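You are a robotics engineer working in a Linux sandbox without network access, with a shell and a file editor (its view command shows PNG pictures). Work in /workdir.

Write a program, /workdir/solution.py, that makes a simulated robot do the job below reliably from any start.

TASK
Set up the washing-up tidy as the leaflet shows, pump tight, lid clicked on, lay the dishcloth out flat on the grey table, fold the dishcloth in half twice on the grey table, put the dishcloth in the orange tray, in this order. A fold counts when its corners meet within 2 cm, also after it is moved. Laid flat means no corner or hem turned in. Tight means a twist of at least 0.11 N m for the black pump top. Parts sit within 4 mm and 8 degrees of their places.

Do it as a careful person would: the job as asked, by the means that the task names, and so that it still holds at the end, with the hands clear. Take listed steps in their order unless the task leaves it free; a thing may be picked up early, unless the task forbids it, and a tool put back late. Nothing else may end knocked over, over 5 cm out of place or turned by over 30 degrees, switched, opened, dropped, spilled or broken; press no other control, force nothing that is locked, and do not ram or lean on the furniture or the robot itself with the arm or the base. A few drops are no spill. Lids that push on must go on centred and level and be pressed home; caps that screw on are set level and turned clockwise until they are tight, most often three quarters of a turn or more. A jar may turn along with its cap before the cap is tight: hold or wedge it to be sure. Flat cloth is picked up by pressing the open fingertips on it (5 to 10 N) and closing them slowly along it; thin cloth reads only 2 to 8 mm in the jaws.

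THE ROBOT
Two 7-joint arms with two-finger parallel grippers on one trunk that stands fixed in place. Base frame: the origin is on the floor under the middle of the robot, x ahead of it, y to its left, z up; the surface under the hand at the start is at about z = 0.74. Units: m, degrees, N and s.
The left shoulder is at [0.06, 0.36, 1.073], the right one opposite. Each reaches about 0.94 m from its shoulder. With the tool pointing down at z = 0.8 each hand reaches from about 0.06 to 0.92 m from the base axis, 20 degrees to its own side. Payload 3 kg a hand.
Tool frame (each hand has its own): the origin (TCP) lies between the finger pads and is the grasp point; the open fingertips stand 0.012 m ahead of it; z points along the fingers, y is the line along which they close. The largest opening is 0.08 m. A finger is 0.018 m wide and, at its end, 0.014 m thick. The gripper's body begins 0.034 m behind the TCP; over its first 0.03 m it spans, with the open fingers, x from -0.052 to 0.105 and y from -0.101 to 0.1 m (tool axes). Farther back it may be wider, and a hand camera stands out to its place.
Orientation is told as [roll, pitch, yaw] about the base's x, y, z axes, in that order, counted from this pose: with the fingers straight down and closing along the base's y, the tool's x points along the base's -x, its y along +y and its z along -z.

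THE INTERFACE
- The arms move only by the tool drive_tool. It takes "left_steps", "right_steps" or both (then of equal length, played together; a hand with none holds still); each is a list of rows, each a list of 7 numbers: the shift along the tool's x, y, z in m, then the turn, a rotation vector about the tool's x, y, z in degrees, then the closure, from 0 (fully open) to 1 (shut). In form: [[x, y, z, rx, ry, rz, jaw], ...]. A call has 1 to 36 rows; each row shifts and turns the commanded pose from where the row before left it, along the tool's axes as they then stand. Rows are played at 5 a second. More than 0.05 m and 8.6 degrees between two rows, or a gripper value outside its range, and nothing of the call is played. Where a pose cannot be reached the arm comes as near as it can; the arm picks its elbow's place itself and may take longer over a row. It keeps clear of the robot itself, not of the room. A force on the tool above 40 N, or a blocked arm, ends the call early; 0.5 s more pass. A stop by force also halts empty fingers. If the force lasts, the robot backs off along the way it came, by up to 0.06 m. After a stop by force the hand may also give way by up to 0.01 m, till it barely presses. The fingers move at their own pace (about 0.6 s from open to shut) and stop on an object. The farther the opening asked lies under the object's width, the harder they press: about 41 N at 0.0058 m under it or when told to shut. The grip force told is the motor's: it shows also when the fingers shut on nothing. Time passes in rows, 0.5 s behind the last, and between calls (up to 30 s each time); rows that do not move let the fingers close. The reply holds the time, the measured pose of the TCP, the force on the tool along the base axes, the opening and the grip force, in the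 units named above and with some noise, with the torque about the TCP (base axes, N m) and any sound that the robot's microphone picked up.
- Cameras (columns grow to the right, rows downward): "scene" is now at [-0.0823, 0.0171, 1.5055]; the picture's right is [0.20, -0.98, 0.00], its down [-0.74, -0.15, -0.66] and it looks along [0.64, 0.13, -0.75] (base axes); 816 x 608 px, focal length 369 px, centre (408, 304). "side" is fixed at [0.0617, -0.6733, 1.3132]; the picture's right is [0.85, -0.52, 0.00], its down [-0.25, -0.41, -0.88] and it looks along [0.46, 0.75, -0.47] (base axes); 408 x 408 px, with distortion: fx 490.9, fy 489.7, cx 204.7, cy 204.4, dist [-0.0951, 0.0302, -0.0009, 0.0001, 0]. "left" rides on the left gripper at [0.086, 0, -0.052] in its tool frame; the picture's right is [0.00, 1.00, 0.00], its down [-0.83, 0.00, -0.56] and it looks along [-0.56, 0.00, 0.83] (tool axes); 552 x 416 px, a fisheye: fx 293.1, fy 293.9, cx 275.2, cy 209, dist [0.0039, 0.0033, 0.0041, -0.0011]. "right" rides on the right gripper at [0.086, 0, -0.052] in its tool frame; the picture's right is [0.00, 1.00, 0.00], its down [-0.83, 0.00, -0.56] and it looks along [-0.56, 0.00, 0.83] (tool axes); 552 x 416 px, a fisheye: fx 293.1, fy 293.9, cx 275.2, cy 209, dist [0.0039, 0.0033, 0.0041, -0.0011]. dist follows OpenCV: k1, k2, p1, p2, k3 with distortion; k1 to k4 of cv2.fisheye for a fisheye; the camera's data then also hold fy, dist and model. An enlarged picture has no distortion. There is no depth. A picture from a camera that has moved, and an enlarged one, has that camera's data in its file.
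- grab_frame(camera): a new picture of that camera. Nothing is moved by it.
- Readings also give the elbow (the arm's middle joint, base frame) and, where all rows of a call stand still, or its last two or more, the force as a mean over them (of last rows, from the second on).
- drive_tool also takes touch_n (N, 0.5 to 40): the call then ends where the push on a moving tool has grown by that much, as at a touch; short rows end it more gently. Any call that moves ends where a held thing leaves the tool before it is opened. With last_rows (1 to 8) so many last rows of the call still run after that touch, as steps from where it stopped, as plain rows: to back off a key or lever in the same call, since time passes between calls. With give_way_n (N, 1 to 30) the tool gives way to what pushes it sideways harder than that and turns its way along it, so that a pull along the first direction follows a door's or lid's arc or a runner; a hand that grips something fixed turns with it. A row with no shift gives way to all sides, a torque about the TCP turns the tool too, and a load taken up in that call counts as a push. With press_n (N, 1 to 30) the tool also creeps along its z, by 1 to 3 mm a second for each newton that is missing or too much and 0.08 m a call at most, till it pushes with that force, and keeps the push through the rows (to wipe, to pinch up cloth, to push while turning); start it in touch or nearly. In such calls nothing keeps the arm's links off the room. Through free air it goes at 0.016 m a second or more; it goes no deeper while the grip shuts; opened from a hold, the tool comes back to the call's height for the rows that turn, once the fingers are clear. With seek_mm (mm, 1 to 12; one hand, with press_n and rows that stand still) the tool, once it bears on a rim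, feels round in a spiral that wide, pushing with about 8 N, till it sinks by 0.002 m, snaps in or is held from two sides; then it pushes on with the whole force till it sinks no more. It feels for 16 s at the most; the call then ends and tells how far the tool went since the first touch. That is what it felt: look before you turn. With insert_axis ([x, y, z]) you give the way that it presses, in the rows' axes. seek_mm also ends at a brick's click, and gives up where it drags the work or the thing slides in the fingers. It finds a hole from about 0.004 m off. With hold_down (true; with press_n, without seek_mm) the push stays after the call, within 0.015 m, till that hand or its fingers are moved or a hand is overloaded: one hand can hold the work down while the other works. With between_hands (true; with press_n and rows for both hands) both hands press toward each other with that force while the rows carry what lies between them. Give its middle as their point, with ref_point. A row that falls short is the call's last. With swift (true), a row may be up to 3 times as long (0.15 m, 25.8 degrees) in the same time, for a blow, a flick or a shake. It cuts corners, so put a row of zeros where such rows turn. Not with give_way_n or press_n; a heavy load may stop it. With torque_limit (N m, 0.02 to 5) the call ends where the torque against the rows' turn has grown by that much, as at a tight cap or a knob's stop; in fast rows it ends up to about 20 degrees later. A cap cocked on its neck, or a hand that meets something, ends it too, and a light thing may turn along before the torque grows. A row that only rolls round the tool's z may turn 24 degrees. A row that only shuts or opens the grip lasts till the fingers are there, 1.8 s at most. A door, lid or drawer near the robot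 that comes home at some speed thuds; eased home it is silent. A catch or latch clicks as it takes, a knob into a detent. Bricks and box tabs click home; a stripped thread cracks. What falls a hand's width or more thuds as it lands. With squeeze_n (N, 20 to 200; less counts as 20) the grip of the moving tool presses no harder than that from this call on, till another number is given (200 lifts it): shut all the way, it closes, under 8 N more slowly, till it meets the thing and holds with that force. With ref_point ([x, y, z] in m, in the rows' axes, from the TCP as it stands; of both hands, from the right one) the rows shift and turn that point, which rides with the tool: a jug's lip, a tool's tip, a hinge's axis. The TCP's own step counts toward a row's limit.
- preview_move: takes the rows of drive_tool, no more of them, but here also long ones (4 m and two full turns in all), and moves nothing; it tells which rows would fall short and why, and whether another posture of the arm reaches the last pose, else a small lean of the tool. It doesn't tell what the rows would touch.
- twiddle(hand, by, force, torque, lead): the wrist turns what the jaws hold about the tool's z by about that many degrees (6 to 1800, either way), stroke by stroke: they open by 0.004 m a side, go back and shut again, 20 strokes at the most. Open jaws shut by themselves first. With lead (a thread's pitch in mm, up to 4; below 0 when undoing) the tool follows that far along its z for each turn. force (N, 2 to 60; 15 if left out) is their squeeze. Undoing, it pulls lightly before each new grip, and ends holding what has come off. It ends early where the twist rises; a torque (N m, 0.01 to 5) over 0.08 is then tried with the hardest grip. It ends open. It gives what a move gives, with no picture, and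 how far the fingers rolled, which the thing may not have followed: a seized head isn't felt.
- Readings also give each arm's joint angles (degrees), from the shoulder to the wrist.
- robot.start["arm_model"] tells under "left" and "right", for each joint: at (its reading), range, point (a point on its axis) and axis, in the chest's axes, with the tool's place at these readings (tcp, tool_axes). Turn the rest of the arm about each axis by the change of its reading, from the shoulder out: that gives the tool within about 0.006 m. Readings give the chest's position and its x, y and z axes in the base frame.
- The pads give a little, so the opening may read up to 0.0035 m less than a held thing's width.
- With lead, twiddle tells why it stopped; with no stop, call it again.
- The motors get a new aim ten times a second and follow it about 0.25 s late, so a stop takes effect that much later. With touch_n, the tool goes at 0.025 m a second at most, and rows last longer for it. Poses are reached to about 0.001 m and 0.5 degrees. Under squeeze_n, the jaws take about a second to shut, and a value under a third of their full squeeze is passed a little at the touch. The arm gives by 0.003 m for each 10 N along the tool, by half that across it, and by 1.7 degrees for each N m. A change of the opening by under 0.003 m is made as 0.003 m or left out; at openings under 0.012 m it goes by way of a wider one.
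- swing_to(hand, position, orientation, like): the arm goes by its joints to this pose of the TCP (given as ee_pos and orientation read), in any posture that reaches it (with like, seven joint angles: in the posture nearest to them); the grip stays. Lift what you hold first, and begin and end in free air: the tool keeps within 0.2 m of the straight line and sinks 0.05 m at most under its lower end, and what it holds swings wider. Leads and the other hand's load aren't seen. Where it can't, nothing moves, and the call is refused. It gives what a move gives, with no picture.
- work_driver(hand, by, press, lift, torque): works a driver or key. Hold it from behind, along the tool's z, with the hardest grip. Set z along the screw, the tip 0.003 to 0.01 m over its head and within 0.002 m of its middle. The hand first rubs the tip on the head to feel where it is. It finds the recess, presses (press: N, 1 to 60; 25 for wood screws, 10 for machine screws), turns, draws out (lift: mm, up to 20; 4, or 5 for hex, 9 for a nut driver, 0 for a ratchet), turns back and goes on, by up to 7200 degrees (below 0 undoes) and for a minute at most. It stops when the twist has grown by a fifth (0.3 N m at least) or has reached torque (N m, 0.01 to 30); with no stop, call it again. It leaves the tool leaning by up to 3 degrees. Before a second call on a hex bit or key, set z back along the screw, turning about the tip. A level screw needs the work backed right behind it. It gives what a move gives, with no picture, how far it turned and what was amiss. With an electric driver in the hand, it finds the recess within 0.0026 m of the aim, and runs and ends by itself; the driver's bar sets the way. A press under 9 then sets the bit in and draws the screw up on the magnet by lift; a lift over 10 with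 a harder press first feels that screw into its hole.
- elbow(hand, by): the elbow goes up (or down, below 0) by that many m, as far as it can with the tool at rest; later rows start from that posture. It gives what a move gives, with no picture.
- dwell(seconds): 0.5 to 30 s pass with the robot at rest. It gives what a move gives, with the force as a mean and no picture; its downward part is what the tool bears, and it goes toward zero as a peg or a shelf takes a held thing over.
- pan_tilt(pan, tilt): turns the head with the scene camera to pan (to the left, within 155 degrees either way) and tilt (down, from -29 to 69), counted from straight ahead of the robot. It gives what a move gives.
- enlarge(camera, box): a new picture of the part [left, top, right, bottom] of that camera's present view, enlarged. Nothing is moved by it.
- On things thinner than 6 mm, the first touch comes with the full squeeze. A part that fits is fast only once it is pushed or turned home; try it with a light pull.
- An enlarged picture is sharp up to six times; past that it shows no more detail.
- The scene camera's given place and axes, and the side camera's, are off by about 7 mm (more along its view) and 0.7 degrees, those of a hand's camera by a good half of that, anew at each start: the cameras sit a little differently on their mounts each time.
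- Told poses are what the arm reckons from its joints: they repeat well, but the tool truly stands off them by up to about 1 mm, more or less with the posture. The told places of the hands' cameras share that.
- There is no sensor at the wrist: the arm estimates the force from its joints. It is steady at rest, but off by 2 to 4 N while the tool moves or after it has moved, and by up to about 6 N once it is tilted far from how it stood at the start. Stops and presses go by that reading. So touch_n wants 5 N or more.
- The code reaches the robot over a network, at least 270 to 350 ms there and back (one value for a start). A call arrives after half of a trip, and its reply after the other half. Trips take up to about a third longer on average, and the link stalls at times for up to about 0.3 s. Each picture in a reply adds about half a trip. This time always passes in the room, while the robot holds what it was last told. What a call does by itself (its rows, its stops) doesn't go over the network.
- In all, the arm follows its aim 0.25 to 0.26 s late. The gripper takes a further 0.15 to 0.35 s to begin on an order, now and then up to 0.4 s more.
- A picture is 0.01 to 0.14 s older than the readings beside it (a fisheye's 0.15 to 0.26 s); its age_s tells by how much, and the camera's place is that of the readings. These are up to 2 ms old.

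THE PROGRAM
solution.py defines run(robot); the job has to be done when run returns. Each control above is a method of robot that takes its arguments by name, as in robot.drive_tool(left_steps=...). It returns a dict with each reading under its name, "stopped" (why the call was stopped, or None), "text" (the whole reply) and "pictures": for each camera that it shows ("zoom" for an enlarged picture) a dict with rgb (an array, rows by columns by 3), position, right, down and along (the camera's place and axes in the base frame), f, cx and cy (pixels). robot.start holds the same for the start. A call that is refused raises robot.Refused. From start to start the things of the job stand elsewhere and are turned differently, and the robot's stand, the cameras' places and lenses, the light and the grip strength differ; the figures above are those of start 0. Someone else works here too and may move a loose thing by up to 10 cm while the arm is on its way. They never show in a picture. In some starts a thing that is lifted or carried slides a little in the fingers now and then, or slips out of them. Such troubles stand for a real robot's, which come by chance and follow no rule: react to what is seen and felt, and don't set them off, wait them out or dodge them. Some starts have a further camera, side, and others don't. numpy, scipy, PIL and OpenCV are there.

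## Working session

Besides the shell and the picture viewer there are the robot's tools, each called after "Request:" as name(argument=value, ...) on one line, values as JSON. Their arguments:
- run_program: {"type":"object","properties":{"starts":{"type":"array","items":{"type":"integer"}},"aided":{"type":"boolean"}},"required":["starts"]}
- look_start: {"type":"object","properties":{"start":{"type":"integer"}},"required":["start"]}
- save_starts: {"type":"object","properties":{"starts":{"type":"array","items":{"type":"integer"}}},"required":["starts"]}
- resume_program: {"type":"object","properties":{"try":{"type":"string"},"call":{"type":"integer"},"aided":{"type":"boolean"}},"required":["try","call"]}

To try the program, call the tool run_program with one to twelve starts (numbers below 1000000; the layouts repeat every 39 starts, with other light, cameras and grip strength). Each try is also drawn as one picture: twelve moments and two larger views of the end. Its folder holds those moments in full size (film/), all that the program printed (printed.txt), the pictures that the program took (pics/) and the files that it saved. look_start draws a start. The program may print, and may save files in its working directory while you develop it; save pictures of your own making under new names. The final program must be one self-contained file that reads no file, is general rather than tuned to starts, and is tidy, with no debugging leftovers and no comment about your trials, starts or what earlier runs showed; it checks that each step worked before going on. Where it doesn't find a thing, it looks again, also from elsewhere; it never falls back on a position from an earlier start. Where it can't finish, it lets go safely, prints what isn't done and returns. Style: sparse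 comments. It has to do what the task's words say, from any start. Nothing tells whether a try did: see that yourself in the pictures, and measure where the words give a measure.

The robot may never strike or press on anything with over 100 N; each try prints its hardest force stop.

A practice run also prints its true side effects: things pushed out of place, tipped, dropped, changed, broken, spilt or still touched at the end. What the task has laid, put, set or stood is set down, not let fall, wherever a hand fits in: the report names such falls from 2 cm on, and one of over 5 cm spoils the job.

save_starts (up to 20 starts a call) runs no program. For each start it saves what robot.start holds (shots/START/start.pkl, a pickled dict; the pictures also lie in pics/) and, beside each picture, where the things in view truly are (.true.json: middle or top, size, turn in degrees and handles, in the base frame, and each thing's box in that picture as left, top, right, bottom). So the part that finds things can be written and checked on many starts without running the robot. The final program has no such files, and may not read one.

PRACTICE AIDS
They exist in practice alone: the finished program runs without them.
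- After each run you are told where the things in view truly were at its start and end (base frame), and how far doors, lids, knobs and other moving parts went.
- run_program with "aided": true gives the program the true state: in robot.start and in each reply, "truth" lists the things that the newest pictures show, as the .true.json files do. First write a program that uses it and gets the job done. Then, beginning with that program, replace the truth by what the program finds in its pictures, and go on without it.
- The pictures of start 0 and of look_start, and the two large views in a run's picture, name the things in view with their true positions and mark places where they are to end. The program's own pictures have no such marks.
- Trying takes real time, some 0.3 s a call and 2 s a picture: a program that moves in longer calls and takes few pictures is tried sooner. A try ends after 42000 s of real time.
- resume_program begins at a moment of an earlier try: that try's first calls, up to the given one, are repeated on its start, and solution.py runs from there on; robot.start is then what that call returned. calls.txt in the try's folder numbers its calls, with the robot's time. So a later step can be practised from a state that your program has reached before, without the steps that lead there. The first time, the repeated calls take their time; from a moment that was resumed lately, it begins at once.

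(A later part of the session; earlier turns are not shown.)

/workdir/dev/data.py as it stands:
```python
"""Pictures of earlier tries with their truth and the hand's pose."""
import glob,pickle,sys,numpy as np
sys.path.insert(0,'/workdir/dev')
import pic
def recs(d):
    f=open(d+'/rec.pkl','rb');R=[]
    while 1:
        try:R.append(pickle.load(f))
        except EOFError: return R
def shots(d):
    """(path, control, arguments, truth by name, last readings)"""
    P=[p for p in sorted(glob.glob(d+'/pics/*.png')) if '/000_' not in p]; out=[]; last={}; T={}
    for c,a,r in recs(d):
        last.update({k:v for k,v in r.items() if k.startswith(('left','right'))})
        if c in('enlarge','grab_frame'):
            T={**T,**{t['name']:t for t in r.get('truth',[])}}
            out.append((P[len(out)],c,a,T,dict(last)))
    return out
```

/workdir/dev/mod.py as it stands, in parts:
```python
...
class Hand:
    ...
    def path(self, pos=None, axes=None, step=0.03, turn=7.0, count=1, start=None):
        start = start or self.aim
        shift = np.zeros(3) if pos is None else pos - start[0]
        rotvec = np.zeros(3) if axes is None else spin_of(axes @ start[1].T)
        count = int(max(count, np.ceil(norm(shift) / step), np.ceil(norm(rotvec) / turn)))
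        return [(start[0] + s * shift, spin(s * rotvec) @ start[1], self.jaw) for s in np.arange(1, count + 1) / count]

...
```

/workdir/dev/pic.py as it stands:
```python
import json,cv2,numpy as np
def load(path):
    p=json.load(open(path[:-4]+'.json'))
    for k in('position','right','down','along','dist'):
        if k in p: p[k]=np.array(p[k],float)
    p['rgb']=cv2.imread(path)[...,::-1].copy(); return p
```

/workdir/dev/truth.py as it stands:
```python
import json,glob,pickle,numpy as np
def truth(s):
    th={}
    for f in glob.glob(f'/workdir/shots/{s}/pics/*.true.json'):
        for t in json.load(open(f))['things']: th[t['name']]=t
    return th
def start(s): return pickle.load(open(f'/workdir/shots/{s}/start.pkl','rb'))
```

```bash
cd /workdir/runs; grep -h "heard" 0{08,09,10,11}_*/log.txt | sed -E 's/.*heard/heard/' | cut -c1-100 | sort | uniq -c | sort -rn | head; grep -h "seek_mm" 0{08,09,10,11}_*/log.txt | cut -c1-330 | head -4; cd ..; python3 - <<'E'
import sys; sys.path.insert(0,'dev')
import data,glob
for d in glob.glob('runs/01[01]_start*'):
    for c,a,r in data.recs(d):
        if 'seek_mm' in a: print(r['text'][:700]); break
    else: continue
    break
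from truth import start
import numpy as np
for n in range(20):
    s=start(n); print(n,s['left_ee_pos'],s['left_orientation'],s['right_ee_pos'],s['right_orientation'],list(s['pictures']))
E
```

```text
      1 heard': 'snap', 'mean force': [-5.33, 0.41, 27.08]}
      1 heard': 'snap', 'mean force': [-5.31, -0.15, 18.33]}
  #38 t63.2 drive[10] {'press_n': 10, 'seek_mm': 4, 'insert_axis': [-0.17, -0.003, 0.985]} L[0.5992,0.4396,0.776] o[-0.2,9.4,-39.7] F[0.0,-0.3,0.5] T[-0.02,0.11,0.07] g0.0550 STOP:stopped in row 10 (left hand): it sank and bears again, or is held from two sides; the commanded pose is now the measured one {'the left tool went sin
  #95 t177.8 drive[10] {'press_n': 25, 'seek_mm': 4, 'insert_axis': [-0.003, 0.002, 1.0]} L[0.6687,0.437,0.8329] o[0.0,0.2,-139.7] F[-1.6,0.0,6.2] T[0.0,-0.05,-0.05] g0.0435  {'the left tool went since the first touch': [-0.0001, 0.0009, 0.0001]}
0 [0.4744, 0.4281, 0.9957] [0.0, 0.1, 0.0] [0.5141, -0.0111, 1.0479] [0.0, 0.0, 0.0] ['scene', 'right', 'left', 'side']
1 [0.4133, 0.3772, 1.0149] [0.0, 0.0, 0.0] [0.5638, -0.0963, 1.0054] [0.0, 0.0, 0.0] ['scene', 'right', 'left', 'side']
2 [0.4596, 0.2999, 1.0095] [0.0, -0.1, 0.0] [0.5286, -0.1039, 1.0822] [0.0, 0.0, 0.0] ['scene', 'right', 'left', 'side']
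3 [0.3992, 0.3971, 0.9826] [0.1, 0.1, -0.1] [0.5828, -0.0412, 1.0055] [0.0, 0.0, 0.0] ['scene', 'right', 'left', 'side']
4 [0.4716, 0.5073, 1.0178] [0.0, 0.0, 0.0] [0.4828, -0.0484, 1.0232] [0.0, 0.0, 0.0] ['scene', 'right', 'left', 'side']
5 [0.4556, 0.3614, 1.0183] [0.0, 0.0, 0.0] [0.6406, 0.0013, 1.0661] [0.0, 0.0, 0.0] ['scene', 'right', 'left', 'side']
6 [0.4747, 0.3849, 1.0373] [0.0, 0.0, 0.0] [0.4079, -0.0496, 1.0524] [0.0, 0.0, 0.0] ['scene', 'right', 'left', 'side']
7 [0.4507, 0.4735, 1.0107] [0.0, 0.1, -0.1] [0.637, -0.0191, 1.0624] [0.0, 0.1, 0.0] ['scene', 'right', 'left', 'side']
8 [0.4056, 0.4701, 1.0106] [-0.1, 0.0, 0.3] [0.4062, 0.0589, 1.0658] [0.0, 0.0, 0.0] ['scene', 'right', 'left', 'side']
9 [0.476, 0.4421, 1.0025] [-0.1, 0.1, 0.2] [0.4069, -0.0537, 1.0658] [-0.1, 0.0, 0.1] ['scene', 'right', 'left', 'side']
10 [0.4603, 0.3674, 1.0571] [0.0, 0.0, 0.0] [0.6658, -0.0478, 1.0191] [0.0, 0.0, 0.0] ['scene', 'right', 'left', 'side']
11 [0.4545, 0.2976, 1.0719] [0.0, 0.0, -0.1] [0.4801, -0.0678, 0.9907] [-0.1, 0.2, -0.1] ['scene', 'right', 'left', 'side']
12 [0.5351, 0.358, 1.0392] [0.0, 0.0, 0.0] [0.6907, -0.0445, 1.0502] [0.0, 0.0, 0.0] ['scene', 'right', 'left', 'side']
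13 [0.4244, 0.4207, 1.0538] [0.0, 0.0, 0.0] [0.4076, -0.0464, 1.09] [0.0, 0.1, 0.0] ['scene', 'right', 'left', 'side']
14 [0.4168, 0.3491, 1.0757] [0.0, 0.0, 0.0] [0.6595, -0.1455, 1.0255] [0.0, 0.0, 0.0] ['scene', 'right', 'left', 'side']
15 [0.3866, 0.4046, 1.0049] [0.0, 0.0, 0.0] [0.4088, -0.0381, 1.086] [0.0, 0.0, 0.0] ['scene', 'right', 'left', 'side']
16 [0.4697, 0.4287, 0.9804] [0.0, 0.0, 0.0] [0.6085, -0.1166, 1.0304] [0.0, 0.1, 0.0] ['scene', 'right', 'left', 'side']
17 [0.4701, 0.3394, 1.0193] [0.0, 0.0, 0.0] [0.6477, -0.1293, 1.0345] [0.0, 0.0, 0.0] ['scene', 'right', 'left', 'side']
18 [0.4331, 0.2899, 1.0398] [0.0, -0.1, 0.0] [0.4089, -0.0377, 1.0567] [0.0, 0.0, 0.0] ['scene', 'right', 'left', 'side']
19 [0.3525, 0.388, 1.0394] [0.0, -0.2, 0.0] [0.5599, 0.0164, 1.0499] [-0.2, 0.0, 0.4] ['scene', 'right', 'left', 'side']
```

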